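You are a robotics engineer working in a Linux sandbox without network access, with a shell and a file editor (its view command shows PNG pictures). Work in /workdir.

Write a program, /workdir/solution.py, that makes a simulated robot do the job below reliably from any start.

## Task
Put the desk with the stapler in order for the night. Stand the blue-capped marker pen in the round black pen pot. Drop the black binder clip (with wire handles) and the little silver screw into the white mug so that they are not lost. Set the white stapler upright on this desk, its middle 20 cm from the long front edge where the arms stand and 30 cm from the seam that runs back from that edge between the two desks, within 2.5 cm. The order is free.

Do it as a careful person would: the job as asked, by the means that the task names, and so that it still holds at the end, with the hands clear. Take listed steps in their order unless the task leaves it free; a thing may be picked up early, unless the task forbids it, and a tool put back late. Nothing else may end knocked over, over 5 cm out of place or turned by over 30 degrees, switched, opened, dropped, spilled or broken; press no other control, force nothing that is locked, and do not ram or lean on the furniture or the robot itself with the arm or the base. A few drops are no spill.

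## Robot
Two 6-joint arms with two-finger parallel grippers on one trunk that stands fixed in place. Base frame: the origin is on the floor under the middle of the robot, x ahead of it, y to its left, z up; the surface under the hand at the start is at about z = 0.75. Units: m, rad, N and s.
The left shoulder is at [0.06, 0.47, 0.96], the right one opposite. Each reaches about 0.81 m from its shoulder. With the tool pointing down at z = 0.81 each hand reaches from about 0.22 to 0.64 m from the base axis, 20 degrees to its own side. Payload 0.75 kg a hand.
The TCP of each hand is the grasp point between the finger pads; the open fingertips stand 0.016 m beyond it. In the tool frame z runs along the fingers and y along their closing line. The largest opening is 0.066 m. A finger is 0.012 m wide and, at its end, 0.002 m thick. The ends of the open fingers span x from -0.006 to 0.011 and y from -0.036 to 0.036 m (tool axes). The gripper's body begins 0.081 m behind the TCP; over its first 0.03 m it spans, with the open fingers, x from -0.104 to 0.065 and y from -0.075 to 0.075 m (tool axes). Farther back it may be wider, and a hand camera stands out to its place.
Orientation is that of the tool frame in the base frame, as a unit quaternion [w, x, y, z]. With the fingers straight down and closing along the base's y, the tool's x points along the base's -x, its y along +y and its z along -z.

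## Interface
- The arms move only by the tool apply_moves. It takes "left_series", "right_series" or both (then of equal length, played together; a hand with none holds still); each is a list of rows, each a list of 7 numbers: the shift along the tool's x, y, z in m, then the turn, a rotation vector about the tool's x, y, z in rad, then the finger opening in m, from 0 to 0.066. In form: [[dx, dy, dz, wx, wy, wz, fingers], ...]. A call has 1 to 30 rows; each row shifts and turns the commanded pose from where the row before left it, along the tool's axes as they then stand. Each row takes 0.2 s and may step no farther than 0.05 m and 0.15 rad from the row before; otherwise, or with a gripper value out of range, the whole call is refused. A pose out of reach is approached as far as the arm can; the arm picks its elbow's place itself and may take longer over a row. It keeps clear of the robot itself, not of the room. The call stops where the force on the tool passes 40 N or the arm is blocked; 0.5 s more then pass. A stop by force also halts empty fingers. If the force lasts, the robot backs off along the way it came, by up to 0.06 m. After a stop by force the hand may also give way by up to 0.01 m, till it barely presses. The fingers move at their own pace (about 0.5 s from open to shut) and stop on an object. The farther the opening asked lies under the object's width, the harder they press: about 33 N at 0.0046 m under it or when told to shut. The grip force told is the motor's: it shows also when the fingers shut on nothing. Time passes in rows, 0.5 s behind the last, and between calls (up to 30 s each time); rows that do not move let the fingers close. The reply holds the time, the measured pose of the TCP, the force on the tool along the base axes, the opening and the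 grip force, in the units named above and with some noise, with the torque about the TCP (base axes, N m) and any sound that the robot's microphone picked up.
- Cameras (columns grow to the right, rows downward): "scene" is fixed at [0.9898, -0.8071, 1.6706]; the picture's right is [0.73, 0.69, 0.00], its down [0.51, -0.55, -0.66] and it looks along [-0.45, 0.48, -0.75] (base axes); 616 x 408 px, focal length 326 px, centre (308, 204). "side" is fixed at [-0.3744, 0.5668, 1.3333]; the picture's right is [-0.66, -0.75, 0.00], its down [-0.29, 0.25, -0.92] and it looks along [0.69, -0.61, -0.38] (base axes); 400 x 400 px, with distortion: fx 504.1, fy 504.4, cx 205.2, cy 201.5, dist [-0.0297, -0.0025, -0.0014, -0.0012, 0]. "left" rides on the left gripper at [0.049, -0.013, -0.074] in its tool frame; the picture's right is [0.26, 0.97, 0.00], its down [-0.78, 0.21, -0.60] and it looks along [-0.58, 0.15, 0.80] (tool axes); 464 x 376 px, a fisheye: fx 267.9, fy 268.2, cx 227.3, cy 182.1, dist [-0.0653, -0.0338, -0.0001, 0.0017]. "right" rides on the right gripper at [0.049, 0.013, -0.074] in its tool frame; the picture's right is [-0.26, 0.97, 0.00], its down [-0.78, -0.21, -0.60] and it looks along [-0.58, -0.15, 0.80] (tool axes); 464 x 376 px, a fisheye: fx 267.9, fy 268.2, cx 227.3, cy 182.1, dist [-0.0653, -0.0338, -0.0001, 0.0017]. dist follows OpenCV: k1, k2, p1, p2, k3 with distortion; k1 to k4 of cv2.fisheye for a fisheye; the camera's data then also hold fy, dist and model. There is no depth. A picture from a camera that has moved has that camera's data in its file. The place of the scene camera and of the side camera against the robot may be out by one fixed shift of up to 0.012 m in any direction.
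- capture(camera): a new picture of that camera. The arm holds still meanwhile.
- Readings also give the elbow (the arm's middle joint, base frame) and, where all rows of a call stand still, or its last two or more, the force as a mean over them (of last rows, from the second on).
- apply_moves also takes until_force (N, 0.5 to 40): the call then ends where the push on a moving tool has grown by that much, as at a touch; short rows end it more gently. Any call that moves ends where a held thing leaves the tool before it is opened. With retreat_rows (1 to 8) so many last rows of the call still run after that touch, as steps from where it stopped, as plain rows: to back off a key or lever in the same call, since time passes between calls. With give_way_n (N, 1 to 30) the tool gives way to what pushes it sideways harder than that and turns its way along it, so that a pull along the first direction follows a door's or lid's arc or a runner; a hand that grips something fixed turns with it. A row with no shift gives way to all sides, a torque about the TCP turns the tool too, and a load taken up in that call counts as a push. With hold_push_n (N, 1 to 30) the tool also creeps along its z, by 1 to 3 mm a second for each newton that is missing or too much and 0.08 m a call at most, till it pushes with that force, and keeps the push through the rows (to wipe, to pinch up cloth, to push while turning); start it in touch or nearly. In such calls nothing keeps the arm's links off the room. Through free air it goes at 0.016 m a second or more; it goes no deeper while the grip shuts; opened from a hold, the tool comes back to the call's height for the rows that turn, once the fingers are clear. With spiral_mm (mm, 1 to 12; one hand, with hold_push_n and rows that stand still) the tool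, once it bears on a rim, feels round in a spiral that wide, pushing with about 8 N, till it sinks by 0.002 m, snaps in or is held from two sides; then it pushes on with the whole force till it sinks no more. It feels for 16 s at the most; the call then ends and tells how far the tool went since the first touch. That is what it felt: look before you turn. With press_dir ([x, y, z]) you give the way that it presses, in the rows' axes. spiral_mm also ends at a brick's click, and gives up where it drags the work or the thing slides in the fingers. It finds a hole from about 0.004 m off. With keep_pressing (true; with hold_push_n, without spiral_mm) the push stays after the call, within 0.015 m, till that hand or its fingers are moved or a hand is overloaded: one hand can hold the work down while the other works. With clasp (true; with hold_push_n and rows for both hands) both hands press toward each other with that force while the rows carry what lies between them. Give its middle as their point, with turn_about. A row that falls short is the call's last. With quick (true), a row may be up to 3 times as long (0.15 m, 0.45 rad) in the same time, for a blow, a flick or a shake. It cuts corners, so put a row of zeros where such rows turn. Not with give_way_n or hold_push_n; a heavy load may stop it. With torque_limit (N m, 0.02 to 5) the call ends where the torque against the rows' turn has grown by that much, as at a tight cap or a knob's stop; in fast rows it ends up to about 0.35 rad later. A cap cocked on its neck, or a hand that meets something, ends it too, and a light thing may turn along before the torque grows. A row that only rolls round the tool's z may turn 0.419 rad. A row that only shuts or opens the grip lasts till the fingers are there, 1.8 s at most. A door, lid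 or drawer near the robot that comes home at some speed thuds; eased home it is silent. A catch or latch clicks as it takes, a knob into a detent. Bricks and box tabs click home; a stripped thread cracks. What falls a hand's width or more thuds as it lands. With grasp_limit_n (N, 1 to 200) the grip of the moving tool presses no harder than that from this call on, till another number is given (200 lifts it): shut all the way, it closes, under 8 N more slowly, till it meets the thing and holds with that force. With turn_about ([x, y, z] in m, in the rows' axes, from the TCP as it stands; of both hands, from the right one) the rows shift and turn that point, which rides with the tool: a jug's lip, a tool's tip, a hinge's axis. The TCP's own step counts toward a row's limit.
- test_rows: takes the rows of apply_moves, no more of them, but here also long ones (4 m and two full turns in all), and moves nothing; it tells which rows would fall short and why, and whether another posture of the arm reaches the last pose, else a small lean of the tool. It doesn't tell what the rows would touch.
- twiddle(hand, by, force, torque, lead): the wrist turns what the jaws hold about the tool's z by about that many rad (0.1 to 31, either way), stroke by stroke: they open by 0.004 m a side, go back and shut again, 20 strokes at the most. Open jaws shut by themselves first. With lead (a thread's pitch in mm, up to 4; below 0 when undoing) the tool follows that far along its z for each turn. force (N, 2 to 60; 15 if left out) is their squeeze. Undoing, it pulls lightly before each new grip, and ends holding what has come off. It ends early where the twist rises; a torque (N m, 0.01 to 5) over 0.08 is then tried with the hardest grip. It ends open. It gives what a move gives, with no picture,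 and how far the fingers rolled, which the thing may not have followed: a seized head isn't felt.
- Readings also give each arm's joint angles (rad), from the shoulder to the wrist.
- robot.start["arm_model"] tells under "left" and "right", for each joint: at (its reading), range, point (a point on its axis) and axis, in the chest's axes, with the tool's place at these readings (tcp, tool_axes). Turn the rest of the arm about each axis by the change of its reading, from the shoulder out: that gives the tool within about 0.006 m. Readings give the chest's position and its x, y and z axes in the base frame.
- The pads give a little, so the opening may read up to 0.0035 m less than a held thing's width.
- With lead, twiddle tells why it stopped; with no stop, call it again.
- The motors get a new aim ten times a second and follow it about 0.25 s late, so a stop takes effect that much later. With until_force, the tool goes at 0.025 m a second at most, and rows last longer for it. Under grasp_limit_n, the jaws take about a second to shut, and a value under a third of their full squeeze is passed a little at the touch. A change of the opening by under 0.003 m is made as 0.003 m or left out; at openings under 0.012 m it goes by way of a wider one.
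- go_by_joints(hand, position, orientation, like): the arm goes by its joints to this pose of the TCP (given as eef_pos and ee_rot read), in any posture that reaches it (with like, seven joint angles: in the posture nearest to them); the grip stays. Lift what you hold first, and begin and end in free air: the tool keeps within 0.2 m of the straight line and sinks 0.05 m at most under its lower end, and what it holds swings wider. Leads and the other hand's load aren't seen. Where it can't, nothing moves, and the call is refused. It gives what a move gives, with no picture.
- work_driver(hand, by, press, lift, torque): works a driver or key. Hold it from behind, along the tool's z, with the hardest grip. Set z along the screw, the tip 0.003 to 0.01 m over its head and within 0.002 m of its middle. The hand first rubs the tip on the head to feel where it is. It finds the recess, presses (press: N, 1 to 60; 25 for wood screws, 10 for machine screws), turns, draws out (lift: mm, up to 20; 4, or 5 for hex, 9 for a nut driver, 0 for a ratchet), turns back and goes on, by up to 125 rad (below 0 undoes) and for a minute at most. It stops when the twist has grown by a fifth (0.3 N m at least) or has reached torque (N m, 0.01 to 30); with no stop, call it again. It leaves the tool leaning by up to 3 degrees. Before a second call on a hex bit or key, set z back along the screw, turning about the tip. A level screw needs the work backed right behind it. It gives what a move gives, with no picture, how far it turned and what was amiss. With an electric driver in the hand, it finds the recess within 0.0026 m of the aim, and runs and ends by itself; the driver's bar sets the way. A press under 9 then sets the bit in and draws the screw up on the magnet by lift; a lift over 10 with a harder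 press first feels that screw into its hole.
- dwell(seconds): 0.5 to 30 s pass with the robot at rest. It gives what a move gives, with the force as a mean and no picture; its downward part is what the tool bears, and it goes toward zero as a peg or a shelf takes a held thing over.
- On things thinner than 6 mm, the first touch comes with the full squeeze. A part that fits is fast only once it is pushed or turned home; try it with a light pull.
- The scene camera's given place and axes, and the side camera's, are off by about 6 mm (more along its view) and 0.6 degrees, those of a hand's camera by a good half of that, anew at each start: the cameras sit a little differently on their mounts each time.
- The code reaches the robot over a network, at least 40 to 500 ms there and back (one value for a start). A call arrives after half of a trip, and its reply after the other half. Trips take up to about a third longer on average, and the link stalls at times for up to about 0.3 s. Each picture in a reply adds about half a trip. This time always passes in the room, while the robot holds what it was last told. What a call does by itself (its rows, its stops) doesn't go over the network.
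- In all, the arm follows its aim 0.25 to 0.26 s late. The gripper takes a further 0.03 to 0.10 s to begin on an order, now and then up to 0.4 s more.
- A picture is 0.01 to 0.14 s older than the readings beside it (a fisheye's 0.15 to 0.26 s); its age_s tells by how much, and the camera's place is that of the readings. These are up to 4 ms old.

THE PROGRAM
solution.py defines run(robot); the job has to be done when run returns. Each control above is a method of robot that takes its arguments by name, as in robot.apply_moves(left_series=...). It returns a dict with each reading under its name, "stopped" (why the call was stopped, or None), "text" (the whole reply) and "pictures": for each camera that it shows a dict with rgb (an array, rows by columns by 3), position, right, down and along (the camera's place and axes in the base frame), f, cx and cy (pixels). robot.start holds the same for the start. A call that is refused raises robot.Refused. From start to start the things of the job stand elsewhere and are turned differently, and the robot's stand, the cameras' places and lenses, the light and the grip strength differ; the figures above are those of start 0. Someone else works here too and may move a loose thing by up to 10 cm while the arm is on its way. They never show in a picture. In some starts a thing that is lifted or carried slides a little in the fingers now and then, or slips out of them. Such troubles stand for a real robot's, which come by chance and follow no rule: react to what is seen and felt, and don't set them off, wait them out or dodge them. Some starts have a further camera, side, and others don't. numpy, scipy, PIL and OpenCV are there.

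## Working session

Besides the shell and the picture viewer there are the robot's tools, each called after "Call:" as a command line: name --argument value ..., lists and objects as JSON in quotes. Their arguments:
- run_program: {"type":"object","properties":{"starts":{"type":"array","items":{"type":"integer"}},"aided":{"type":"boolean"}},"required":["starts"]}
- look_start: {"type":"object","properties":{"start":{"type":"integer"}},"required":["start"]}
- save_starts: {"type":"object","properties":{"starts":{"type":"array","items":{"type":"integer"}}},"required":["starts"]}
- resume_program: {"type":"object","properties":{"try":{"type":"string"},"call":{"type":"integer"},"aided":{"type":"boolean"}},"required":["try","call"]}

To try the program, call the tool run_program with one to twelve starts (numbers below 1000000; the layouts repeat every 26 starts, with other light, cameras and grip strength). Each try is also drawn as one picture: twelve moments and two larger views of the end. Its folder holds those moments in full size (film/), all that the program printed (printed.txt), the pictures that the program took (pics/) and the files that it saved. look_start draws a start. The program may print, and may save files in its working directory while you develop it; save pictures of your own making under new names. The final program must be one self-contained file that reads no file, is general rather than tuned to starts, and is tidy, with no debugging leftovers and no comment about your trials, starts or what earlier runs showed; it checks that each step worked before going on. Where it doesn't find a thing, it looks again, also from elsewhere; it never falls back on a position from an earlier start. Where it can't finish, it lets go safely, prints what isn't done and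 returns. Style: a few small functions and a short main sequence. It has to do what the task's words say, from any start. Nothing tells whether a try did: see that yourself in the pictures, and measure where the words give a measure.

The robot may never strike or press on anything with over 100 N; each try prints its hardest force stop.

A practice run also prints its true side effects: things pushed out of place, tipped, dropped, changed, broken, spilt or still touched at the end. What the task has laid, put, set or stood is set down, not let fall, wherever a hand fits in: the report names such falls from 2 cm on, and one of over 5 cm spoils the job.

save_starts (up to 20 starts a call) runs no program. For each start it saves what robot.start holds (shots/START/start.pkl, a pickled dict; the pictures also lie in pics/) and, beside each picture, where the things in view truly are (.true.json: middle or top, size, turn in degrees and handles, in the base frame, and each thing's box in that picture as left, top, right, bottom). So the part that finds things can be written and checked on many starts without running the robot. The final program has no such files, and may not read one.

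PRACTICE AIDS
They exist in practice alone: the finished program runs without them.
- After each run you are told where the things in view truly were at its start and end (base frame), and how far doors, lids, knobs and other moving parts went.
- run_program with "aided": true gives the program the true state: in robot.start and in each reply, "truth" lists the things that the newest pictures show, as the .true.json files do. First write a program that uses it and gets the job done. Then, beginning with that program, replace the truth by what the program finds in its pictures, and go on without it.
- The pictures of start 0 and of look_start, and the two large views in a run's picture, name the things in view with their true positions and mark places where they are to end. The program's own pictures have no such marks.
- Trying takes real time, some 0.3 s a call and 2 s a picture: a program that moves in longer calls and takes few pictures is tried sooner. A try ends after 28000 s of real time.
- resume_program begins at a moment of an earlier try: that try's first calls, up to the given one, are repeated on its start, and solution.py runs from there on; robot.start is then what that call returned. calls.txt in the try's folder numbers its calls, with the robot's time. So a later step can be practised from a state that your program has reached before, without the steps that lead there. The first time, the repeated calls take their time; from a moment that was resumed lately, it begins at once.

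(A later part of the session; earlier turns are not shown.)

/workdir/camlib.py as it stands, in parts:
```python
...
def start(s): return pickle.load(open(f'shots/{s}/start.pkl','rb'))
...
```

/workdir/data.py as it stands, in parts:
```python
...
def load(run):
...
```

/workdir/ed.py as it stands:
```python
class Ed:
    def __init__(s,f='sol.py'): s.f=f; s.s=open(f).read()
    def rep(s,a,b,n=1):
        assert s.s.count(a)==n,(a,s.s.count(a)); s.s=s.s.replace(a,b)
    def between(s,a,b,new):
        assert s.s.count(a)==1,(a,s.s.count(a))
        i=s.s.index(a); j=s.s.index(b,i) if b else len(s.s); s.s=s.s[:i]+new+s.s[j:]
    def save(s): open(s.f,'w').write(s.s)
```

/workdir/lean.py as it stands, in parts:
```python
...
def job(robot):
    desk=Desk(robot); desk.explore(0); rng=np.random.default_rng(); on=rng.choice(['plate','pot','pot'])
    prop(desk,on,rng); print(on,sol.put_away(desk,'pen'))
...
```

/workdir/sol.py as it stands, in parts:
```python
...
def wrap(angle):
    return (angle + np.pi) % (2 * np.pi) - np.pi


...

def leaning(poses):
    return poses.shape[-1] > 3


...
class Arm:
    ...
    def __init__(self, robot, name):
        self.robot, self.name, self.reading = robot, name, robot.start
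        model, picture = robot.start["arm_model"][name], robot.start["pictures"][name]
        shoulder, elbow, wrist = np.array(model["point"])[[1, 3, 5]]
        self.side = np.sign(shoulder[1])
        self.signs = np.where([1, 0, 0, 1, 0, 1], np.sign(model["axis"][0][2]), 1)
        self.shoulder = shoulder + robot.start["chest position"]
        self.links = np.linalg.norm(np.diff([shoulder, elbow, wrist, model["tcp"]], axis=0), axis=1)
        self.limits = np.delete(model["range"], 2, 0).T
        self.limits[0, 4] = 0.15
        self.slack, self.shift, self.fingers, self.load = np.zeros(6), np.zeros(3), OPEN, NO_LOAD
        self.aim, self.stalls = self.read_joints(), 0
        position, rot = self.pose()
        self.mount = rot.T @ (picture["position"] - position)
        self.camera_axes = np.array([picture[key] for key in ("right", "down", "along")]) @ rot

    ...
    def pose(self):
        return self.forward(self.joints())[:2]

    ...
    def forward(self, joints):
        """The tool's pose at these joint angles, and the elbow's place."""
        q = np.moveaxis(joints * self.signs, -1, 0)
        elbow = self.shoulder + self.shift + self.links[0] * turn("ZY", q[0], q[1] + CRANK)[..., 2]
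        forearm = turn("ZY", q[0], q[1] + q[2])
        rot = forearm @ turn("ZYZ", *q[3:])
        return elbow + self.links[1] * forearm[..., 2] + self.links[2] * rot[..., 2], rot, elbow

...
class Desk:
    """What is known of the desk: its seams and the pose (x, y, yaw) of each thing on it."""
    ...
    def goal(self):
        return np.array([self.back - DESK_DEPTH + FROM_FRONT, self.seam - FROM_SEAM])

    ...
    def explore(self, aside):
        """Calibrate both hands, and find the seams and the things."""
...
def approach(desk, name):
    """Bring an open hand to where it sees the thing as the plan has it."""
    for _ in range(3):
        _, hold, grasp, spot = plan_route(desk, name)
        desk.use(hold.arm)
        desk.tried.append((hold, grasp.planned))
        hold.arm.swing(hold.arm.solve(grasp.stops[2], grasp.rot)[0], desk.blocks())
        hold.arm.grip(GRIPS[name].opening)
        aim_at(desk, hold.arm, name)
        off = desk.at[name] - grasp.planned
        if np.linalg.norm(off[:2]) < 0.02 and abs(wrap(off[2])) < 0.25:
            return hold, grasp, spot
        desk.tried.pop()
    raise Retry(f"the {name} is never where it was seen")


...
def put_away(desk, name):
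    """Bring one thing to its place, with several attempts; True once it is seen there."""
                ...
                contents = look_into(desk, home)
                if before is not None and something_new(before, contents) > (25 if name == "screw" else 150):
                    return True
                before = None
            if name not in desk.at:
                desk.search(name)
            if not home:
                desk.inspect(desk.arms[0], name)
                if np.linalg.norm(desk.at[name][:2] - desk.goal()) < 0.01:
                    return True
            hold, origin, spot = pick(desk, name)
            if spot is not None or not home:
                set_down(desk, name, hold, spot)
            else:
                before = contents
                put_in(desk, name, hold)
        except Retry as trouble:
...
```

Call:
run_program --starts '[20,5,9,18,21,24]' --aided false

```text
start 20: the program ran to its end; ended at 270 s after 201 calls; force stops 0; side effects: none; picture: runs/036_start20/film.png
truly, at the start (base frame, m): marker pen middle [0.276, -0.123, 0.759], turned 143.0 degrees; pen pot middle [0.411, -0.238, 0.799], turned 29.0 degrees; furniture screw middle [0.283, 0.378, 0.756], turned 116.0 degrees; mug middle [0.433, 0.333, 0.797], turned 50.0 degrees; binder clip middle [0.428, 0.016, 0.758], turned -78.0 degrees; stapler middle [0.568, 0.093, 0.763], turned -81.0 degrees; front right desk top [0.39, -0.2, 0.75], turned -90.0 degrees; stapler arm middle [0.568, 0.092, 0.792], turned to 0.0 degrees (shut 0.0, open 7.0); staple magazine middle [0.567, 0.095, 0.771], turned to -0.0 degrees (shut 0.0, open 6.0); phone stand cradle middle [0.658, 0.012, 0.787], turned to 0.0 degrees (shut 0.0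, open 50.0); phone stand middle [0.654, 0.009, 0.76], turned -81.0 degrees; ball head thumb screw middle [0.646, 0.139, 0.768], turned to 0.0 degrees (shut 0.0, open 180.0); camera ball head middle [0.644, 0.111, 0.767], turned -90.0 degrees; ball head camera plate middle [0.667, 0.092, 0.767], turned to -0.0 degrees (shut 0.0, open 120.0)
truly, at the end (base frame, m): marker pen middle [0.412, -0.238, 0.822], turned 9.0 degrees; pen pot middle [0.412, -0.239, 0.799], turned 29.0 degrees; furniture screw middle [0.283, 0.378, 0.756], turned 116.0 degrees; mug middle [0.433, 0.333, 0.797], turned 50.0 degrees; binder clip middle [0.428, 0.016, 0.758], turned -78.0 degrees; stapler middle [0.568, 0.093, 0.763], turned -81.0 degrees; front right desk top [0.39, -0.2, 0.75], turned -90.0 degrees; phone clamp middle [0.642, -0.346, 0.763], turned -91.0 degrees; clamp jaw middle [0.68, -0.347, 0.761], slid to -0.0 (shut 0.0, open 0.032); phone stand cradle middle [0.658, 0.012, 0.787], turned to 0.0 degrees (shut 0.0, open 50.0); phone stand middle [0.654, 0.009, 0.76], turned -81.0 degrees; stapler arm middle [0.568, 0.092, 0.792], turned to 0.0 degrees (shut 0.0, open 7.0); ball head camera plate middle [0.667, 0.092, 0.767], turned to -0.0 degrees (shut 0.0, open 120.0); camera ball head middle [0.644, 0.111, 0.767], turned -90.0 degrees
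truly, parts that move: stapler arm turns from 0 (shut) to 7 (open) degrees: 0 at the start, 0 to 0 on the way, 0 at the end; staple magazine turns from 0 (shut) to 6 (open) degrees: -0 at the start, -0 to -0 on the way, -0 at the end; phone stand cradle turns from 0 (shut) to 50 (open) degrees: 0 at the start, 0 to 0 on the way, 0 at the end; ball head thumb screw turns from 0 (shut) to 180 (open) degrees: 0 at the start, 0 to 0 on the way, 0 at the end; ball head camera plate turns from 0 (shut) to 120 (open) degrees: -0 at the start, -0 to -0 on the way, -0 at the end; clamp jaw slides from 0 (shut) to 32 (open) mm: -0 at the start, -0 to -0 on the way, -0 at the end
pot True

start 5: the program ran to its end; ended at 370 s after 260 calls; force stops 0; side effects: none; picture: runs/036_start5/film.png
truly, at the start (base frame, m): marker pen middle [0.243, -0.104, 0.759], turned -44.0 degrees; pen pot middle [0.563, -0.176, 0.799], turned 20.0 degrees; furniture screw middle [0.377, 0.168, 0.756], turned -53.0 degrees; mug middle [0.567, 0.409, 0.797], turned 80.0 degrees; binder clip middle [0.405, 0.043, 0.758], turned -37.0 degrees; stapler middle [0.62, 0.098, 0.763], turned -81.0 degrees; front right desk top [0.44, -0.15, 0.75], turned -90.0 degrees; stapler arm middle [0.62, 0.097, 0.792], turned to 0.0 degrees (shut 0.0, open 7.0)
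truly, at the end (base frame, m): marker pen middle [0.566, -0.177, 0.822], turned -151.0 degrees; pen pot middle [0.563, -0.176, 0.799], turned 20.0 degrees; furniture screw middle [0.377, 0.168, 0.756], turned -53.0 degrees; mug middle [0.567, 0.409, 0.797], turned 80.0 degrees; binder clip middle [0.405, 0.043, 0.758], turned -37.0 degrees; stapler middle [0.62, 0.098, 0.763], turned -81.0 degrees; front right desk top [0.44, -0.15, 0.75], turned -90.0 degrees; phone clamp middle [0.692, -0.296, 0.763], turned -91.0 degrees; clamp jaw middle [0.73, -0.297, 0.761], slid to -0.0 (shut 0.0, open 0.032); stapler arm middle [0.62, 0.097, 0.792], turned to 0.0 degrees (shut 0.0, open 7.0); phone stand cradle middle [0.708, 0.062, 0.787], turned to 0.0 degrees (shut 0.0, open 50.0); staple magazine middle [0.619, 0.1, 0.771], turned to -0.0 degrees (shut 0.0, open 6.0); phone stand middle [0.704, 0.059, 0.76], turned -81.0 degrees; ball head camera plate middle [0.717, 0.142, 0.767], turned to -0.0 degrees (shut 0.0, open 120.0); camera ball head middle [0.694, 0.161, 0.767], turned -90.0 degrees
truly, parts that move: stapler arm turns from 0 (shut) to 7 (open) degrees: 0 at the start, 0 to 0 on the way, 0 at the end; staple magazine turns from 0 (shut) to 6 (open) degrees: -0 at the start, -0 to -0 on the way, -0 at the end; ball head thumb screw turns from 0 (shut) to 180 (open) degrees: 0 at the start, 0 to 0 on the way, 0 at the end; ball head camera plate turns from 0 (shut) to 120 (open) degrees: -0 at the start, -0 to -0 on the way, -0 at the end; phone stand cradle turns from 0 (shut) to 50 (open) degrees: 0 at the start, 0 to 0 on the way, 0 at the end; clamp jaw slides from 0 (shut) to 32 (open) mm: -0 at the start, -0 to -0 on the way, -0 at the end
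the pen is not where it was
pot True

start 9: the program ran to its end; ended at 363 s after 210 calls; force stops 1, the hardest at 40 N; side effects: none; picture: runs/036_start9/film.png
truly, at the start (base frame, m): marker pen middle [0.36, -0.138, 0.759], turned -86.0 degrees; pen pot middle [0.557, -0.024, 0.799], turned -68.0 degrees; furniture screw middle [0.404, 0.309, 0.756], turned 62.0 degrees; mug middle [0.543, 0.41, 0.797], turned 163.0 degrees; binder clip middle [0.46, -0.02, 0.758], turned 95.0 degrees; stapler middle [0.672, 0.11, 0.763], turned -81.0 degrees; front right desk top [0.49, -0.15, 0.75], turned -90.0 degrees; stapler arm middle [0.672, 0.109, 0.792], turned to 0.0 degrees (shut 0.0, open 7.0); staple magazine middle [0.671, 0.112, 0.771], turned to -0.0 degrees (shut 0.0, open 6.0)
truly, at the end (base frame, m): marker pen middle [0.56, -0.021, 0.822], turned 36.0 degrees; pen pot middle [0.56, -0.023, 0.799], turned -68.0 degrees; furniture screw middle [0.404, 0.309, 0.756], turned 62.0 degrees; mug middle [0.543, 0.41, 0.797], turned 163.0 degrees; binder clip middle [0.46, -0.02, 0.758], turned 95.0 degrees; stapler middle [0.672, 0.11, 0.763], turned -81.0 degrees; front right desk top [0.49, -0.15, 0.75], turned -90.0 degrees; stapler arm middle [0.672, 0.109, 0.792], turned to 0.0 degrees (shut 0.0, open 7.0); staple magazine middle [0.671, 0.112, 0.771], turned to -0.0 degrees (shut 0.0, open 6.0); phone stand cradle middle [0.758, 0.062, 0.787], turned to 0.0 degrees (shut 0.0, open 50.0); phone stand middle [0.754, 0.059, 0.76], turned -81.0 degrees; phone clamp middle [0.742, -0.296, 0.763], turned -91.0 degrees; camera ball head middle [0.743, 0.161, 0.767], turned -90.0 degrees; ball head camera plate middle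 [0.767, 0.142, 0.767], turned to -0.0 degrees (shut 0.0, open 120.0); clamp jaw middle [0.78, -0.297, 0.761], slid to -0.0 (shut 0.0, open 0.032); ball head thumb screw middle [0.746, 0.19, 0.768], turned to 0.0 degrees (shut 0.0, open 180.0)
truly, parts that move: stapler arm turns from 0 (shut) to 7 (open) degrees: 0 at the start, 0 to 0 on the way, 0 at the end; staple magazine turns from 0 (shut) to 6 (open) degrees: -0 at the start, -0 to -0 on the way, -0 at the end; ball head thumb screw turns from 0 (shut) to 180 (open) degrees: 0 at the start, 0 to 0 on the way, 0 at the end; ball head camera plate turns from 0 (shut) to 120 (open) degrees: -0 at the start, -0 to -0 on the way, -0 at the end; phone stand cradle turns from 0 (shut) to 50 (open) degrees: 0 at the start, 0 to 0 on the way, 0 at the end; clamp jaw slides from 0 (shut) to 32 (open) mm: -0 at the start, -0 to -0 on the way, -0 at the end
pot True

start 18: the program ran to its end; ended at 290 s after 204 calls; force stops 0; side effects: none; picture: runs/036_start18/film.png
truly, at the start (base frame, m): marker pen middle [0.254, -0.048, 0.759], turned 102.0 degrees; pen pot middle [0.389, -0.122, 0.799], turned 154.0 degrees; furniture screw middle [0.364, 0.423, 0.756], turned 165.0 degrees; mug middle [0.467, 0.457, 0.797], turned 154.0 degrees; binder clip middle [0.416, 0.16, 0.758], turned 126.0 degrees; stapler middle [0.57, 0.272, 0.763], turned -81.0 degrees; front right desk top [0.39, -0.1, 0.75], turned -90.0 degrees; stapler arm middle [0.57, 0.271, 0.792], turned to 0.0 degrees (shut 0.0, open 7.0); phone clamp middle [0.642, -0.246, 0.763], turned -91.0 degrees
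truly, at the end (base frame, m): marker pen middle [0.394, -0.136, 0.822], turned -82.0 degrees; pen pot middle [0.395, -0.129, 0.799], turned 156.0 degrees; furniture screw middle [0.364, 0.423, 0.756], turned 165.0 degrees; mug middle [0.467, 0.457, 0.797], turned 154.0 degrees; binder clip middle [0.416, 0.16, 0.758], turned 126.0 degrees; stapler middle [0.57, 0.272, 0.763], turned -81.0 degrees; front right desk top [0.39, -0.1, 0.75], turned -90.0 degrees; phone clamp middle [0.642, -0.246, 0.763], turned -91.0 degrees; clamp jaw middle [0.68, -0.247, 0.761], slid to -0.0 (shut 0.0, open 0.032); phone stand cradle middle [0.658, 0.112, 0.787], turned to 0.0 degrees (shut 0.0, open 50.0); phone stand middle [0.654, 0.109, 0.76], turned -81.0 degrees
truly, parts that move: stapler arm turns from 0 (shut) to 7 (open) degrees: 0 at the start, 0 to 0 on the way, 0 at the end; staple magazine turns from 0 (shut) to 6 (open) degrees: -0 at the start, -0 to -0 on the way, -0 at the end; ball head thumb screw turns from 0 (shut) to 180 (open) degrees: 0 at the start, 0 to 0 on the way, 0 at the end; phone stand cradle turns from 0 (shut) to 50 (open) degrees: 0 at the start, 0 to 0 on the way, 0 at the end; ball head camera plate turns from 0 (shut) to 120 (open) degrees: -0 at the start, -0 to -0 on the way, -0 at the end; clamp jaw slides from 0 (shut) to 32 (open) mm: -0 at the start, -0 to -0 on the way, -0 at the end
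pot True

start 21: the program ran to its end; ended at 338 s after 205 calls; force stops 0; side effects: none; picture: runs/036_start21/film.png
truly, at the start (base frame, m): marker pen middle [0.264, -0.078, 0.759], turned 144.0 degrees; pen pot middle [0.508, 0.023, 0.799], turned -8.0 degrees; furniture screw middle [0.301, 0.302, 0.756], turned -158.0 degrees; mug middle [0.533, 0.421, 0.797], turned -166.0 degrees; binder clip middle [0.333, 0.13, 0.758], turned -163.0 degrees; stapler middle [0.619, 0.226, 0.763], turned -81.0 degrees; front right desk top [0.44, -0.1, 0.75], turned -90.0 degrees
truly, at the end (base frame, m): marker pen middle [0.511, 0.027, 0.822], turned -16.0 degrees; pen pot middle [0.51, 0.025, 0.799], turned -8.0 degrees; furniture screw middle [0.301, 0.302, 0.756], turned -158.0 degrees; mug middle [0.533, 0.421, 0.797], turned -166.0 degrees; binder clip middle [0.333, 0.13, 0.758], turned -163.0 degrees; stapler middle [0.619, 0.226, 0.763], turned -81.0 degrees; front right desk top [0.44, -0.1, 0.75], turned -90.0 degrees; phone stand cradle middle [0.708, 0.112, 0.787], turned to 0.0 degrees (shut 0.0, open 50.0); phone stand middle [0.704, 0.109, 0.76], turned -81.0 degrees; stapler arm middle [0.619, 0.225, 0.792], turned to 0.0 degrees (shut 0.0, open 7.0); staple magazine middle [0.618, 0.228, 0.771], turned to -0.0 degrees (shut 0.0, open 6.0); phone clamp middle [0.692, -0.246, 0.763], turned -91.0 degrees; camera ball head middle [0.694, 0.211, 0.767], turned -90.0 degrees; ball head camera plate middle [0.717, 0.192, 0.767], turned to -0.0 degrees (shut 0.0, open 120.0); clamp jaw middle [0.73, -0.247, 0.761], slid to -0.0 (shut 0.0, open 0.032); ball head thumb screw middle [0.696, 0.239, 0.768], turned to 0.0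 degrees (shut 0.0, open 180.0)
truly, parts that move: stapler arm turns from 0 (shut) to 7 (open) degrees: 0 at the start, 0 to 0 on the way, 0 at the end; staple magazine turns from 0 (shut) to 6 (open) degrees: -0 at the start, -0 to -0 on the way, -0 at the end; ball head thumb screw turns from 0 (shut) to 180 (open) degrees: 0 at the start, 0 to 0 on the way, 0 at the end; phone stand cradle turns from 0 (shut) to 50 (open) degrees: 0 at the start, 0 to 0 on the way, 0 at the end; ball head camera plate turns from 0 (shut) to 120 (open) degrees: -0 at the start, -0 to -0 on the way, -0 at the end; clamp jaw slides from 0 (shut) to 32 (open) mm: -0 at the start, -0 to -0 on the way, -0 at the end
pot True

start 24: the program ran to its end; ended at 161 s after 116 calls; force stops 0; side effects: marker is still touched; picture: runs/036_start24/film.png
truly, at the start (base frame, m): marker pen middle [0.325, -0.079, 0.759], turned -125.0 degrees; pen pot middle [0.448, -0.148, 0.799], turned -59.0 degrees; furniture screw middle [0.369, 0.374, 0.756], turned 87.0 degrees; mug middle [0.491, 0.208, 0.797], turned -169.0 degrees; binder clip middle [0.365, 0.093, 0.758], turned 15.0 degrees; stapler middle [0.619, 0.13, 0.763], turned -81.0 degrees; front right desk top [0.44, -0.15, 0.75], turned -90.0 degrees; stapler arm middle [0.619, 0.129, 0.792], turned to 0.0 degrees (shut 0.0, open 7.0); phone stand cradle middle [0.708, 0.062, 0.787], turned to 0.0 degrees (shut 0.0, open 50.0)
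truly, at the end (base frame, m): marker pen middle [0.227, -0.105, 0.8], turned -178.0 degrees; pen pot middle [0.448, -0.148, 0.799], turned -59.0 degrees; furniture screw middle [0.369, 0.374, 0.756], turned 87.0 degrees; mug middle [0.491, 0.208, 0.797], turned -169.0 degrees; binder clip middle [0.365, 0.093, 0.758], turned 15.0 degrees; stapler middle [0.619, 0.13, 0.763], turned -81.0 degrees; front right desk top [0.44, -0.15, 0.75], turned -90.0 degrees; stapler arm middle [0.619, 0.129, 0.792], turned to 0.0 degrees (shut 0.0, open 7.0); staple magazine middle [0.618, 0.132, 0.771], turned to -0.0 degrees (shut 0.0, open 6.0); phone clamp middle [0.692, -0.296, 0.763], turned -91.0 degrees; phone stand cradle middle [0.708, 0.062, 0.787], turned to 0.0 degrees (shut 0.0, open 50.0)
truly, parts that move: stapler arm turns from 0 (shut) to 7 (open) degrees: 0 at the start, 0 to 0 on the way, 0 at the end; phone stand cradle turns from 0 (shut) to 50 (open) degrees: 0 at the start, 0 to 0 on the way, 0 at the end; staple magazine turns from 0 (shut) to 6 (open) degrees: -0 at the start, -0 to -0 on the way, -0 at the end; ball head thumb screw turns from 0 (shut) to 180 (open) degrees: 0 at the start, 0 to 0 on the way, 0 at the end; ball head camera plate turns from 0 (shut) to 120 (open) degrees: -0 at the start, -0 to -0 on the way, -0 at the end; clamp jaw slides from 0 (shut) to 32 (open) mm: -0 at the start, -0 to -0 on the way, -0 at the end
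rm((place - pose)[:2]) < 0.02)
  File "/workdir/sol.py", line 825, in <genexpr>
    for old, place in desk.tried if np.linalg.norm((place - pose)[:2]) < 0.02)
                                                    ~~~~~~^~~~~~
ValueError: operands could not be broadcast together with shapes (3,) (4,)
```

```bash
cd /workdir && cp final_10of10.py solution.py; for r in runs/035_*; do echo == $r; awk '/^PROP/,0' $r/trace.txt | grep "PROP\|find pen\|PLAN\|PICK\|RETRY\|gauge\|PUT_AWAY\|Error" | cut -c1-110; done
```

```text
== runs/035_*awk: fatal: cannot open file `runs/035_*/trace.txt' for reading: No such file or directory
```

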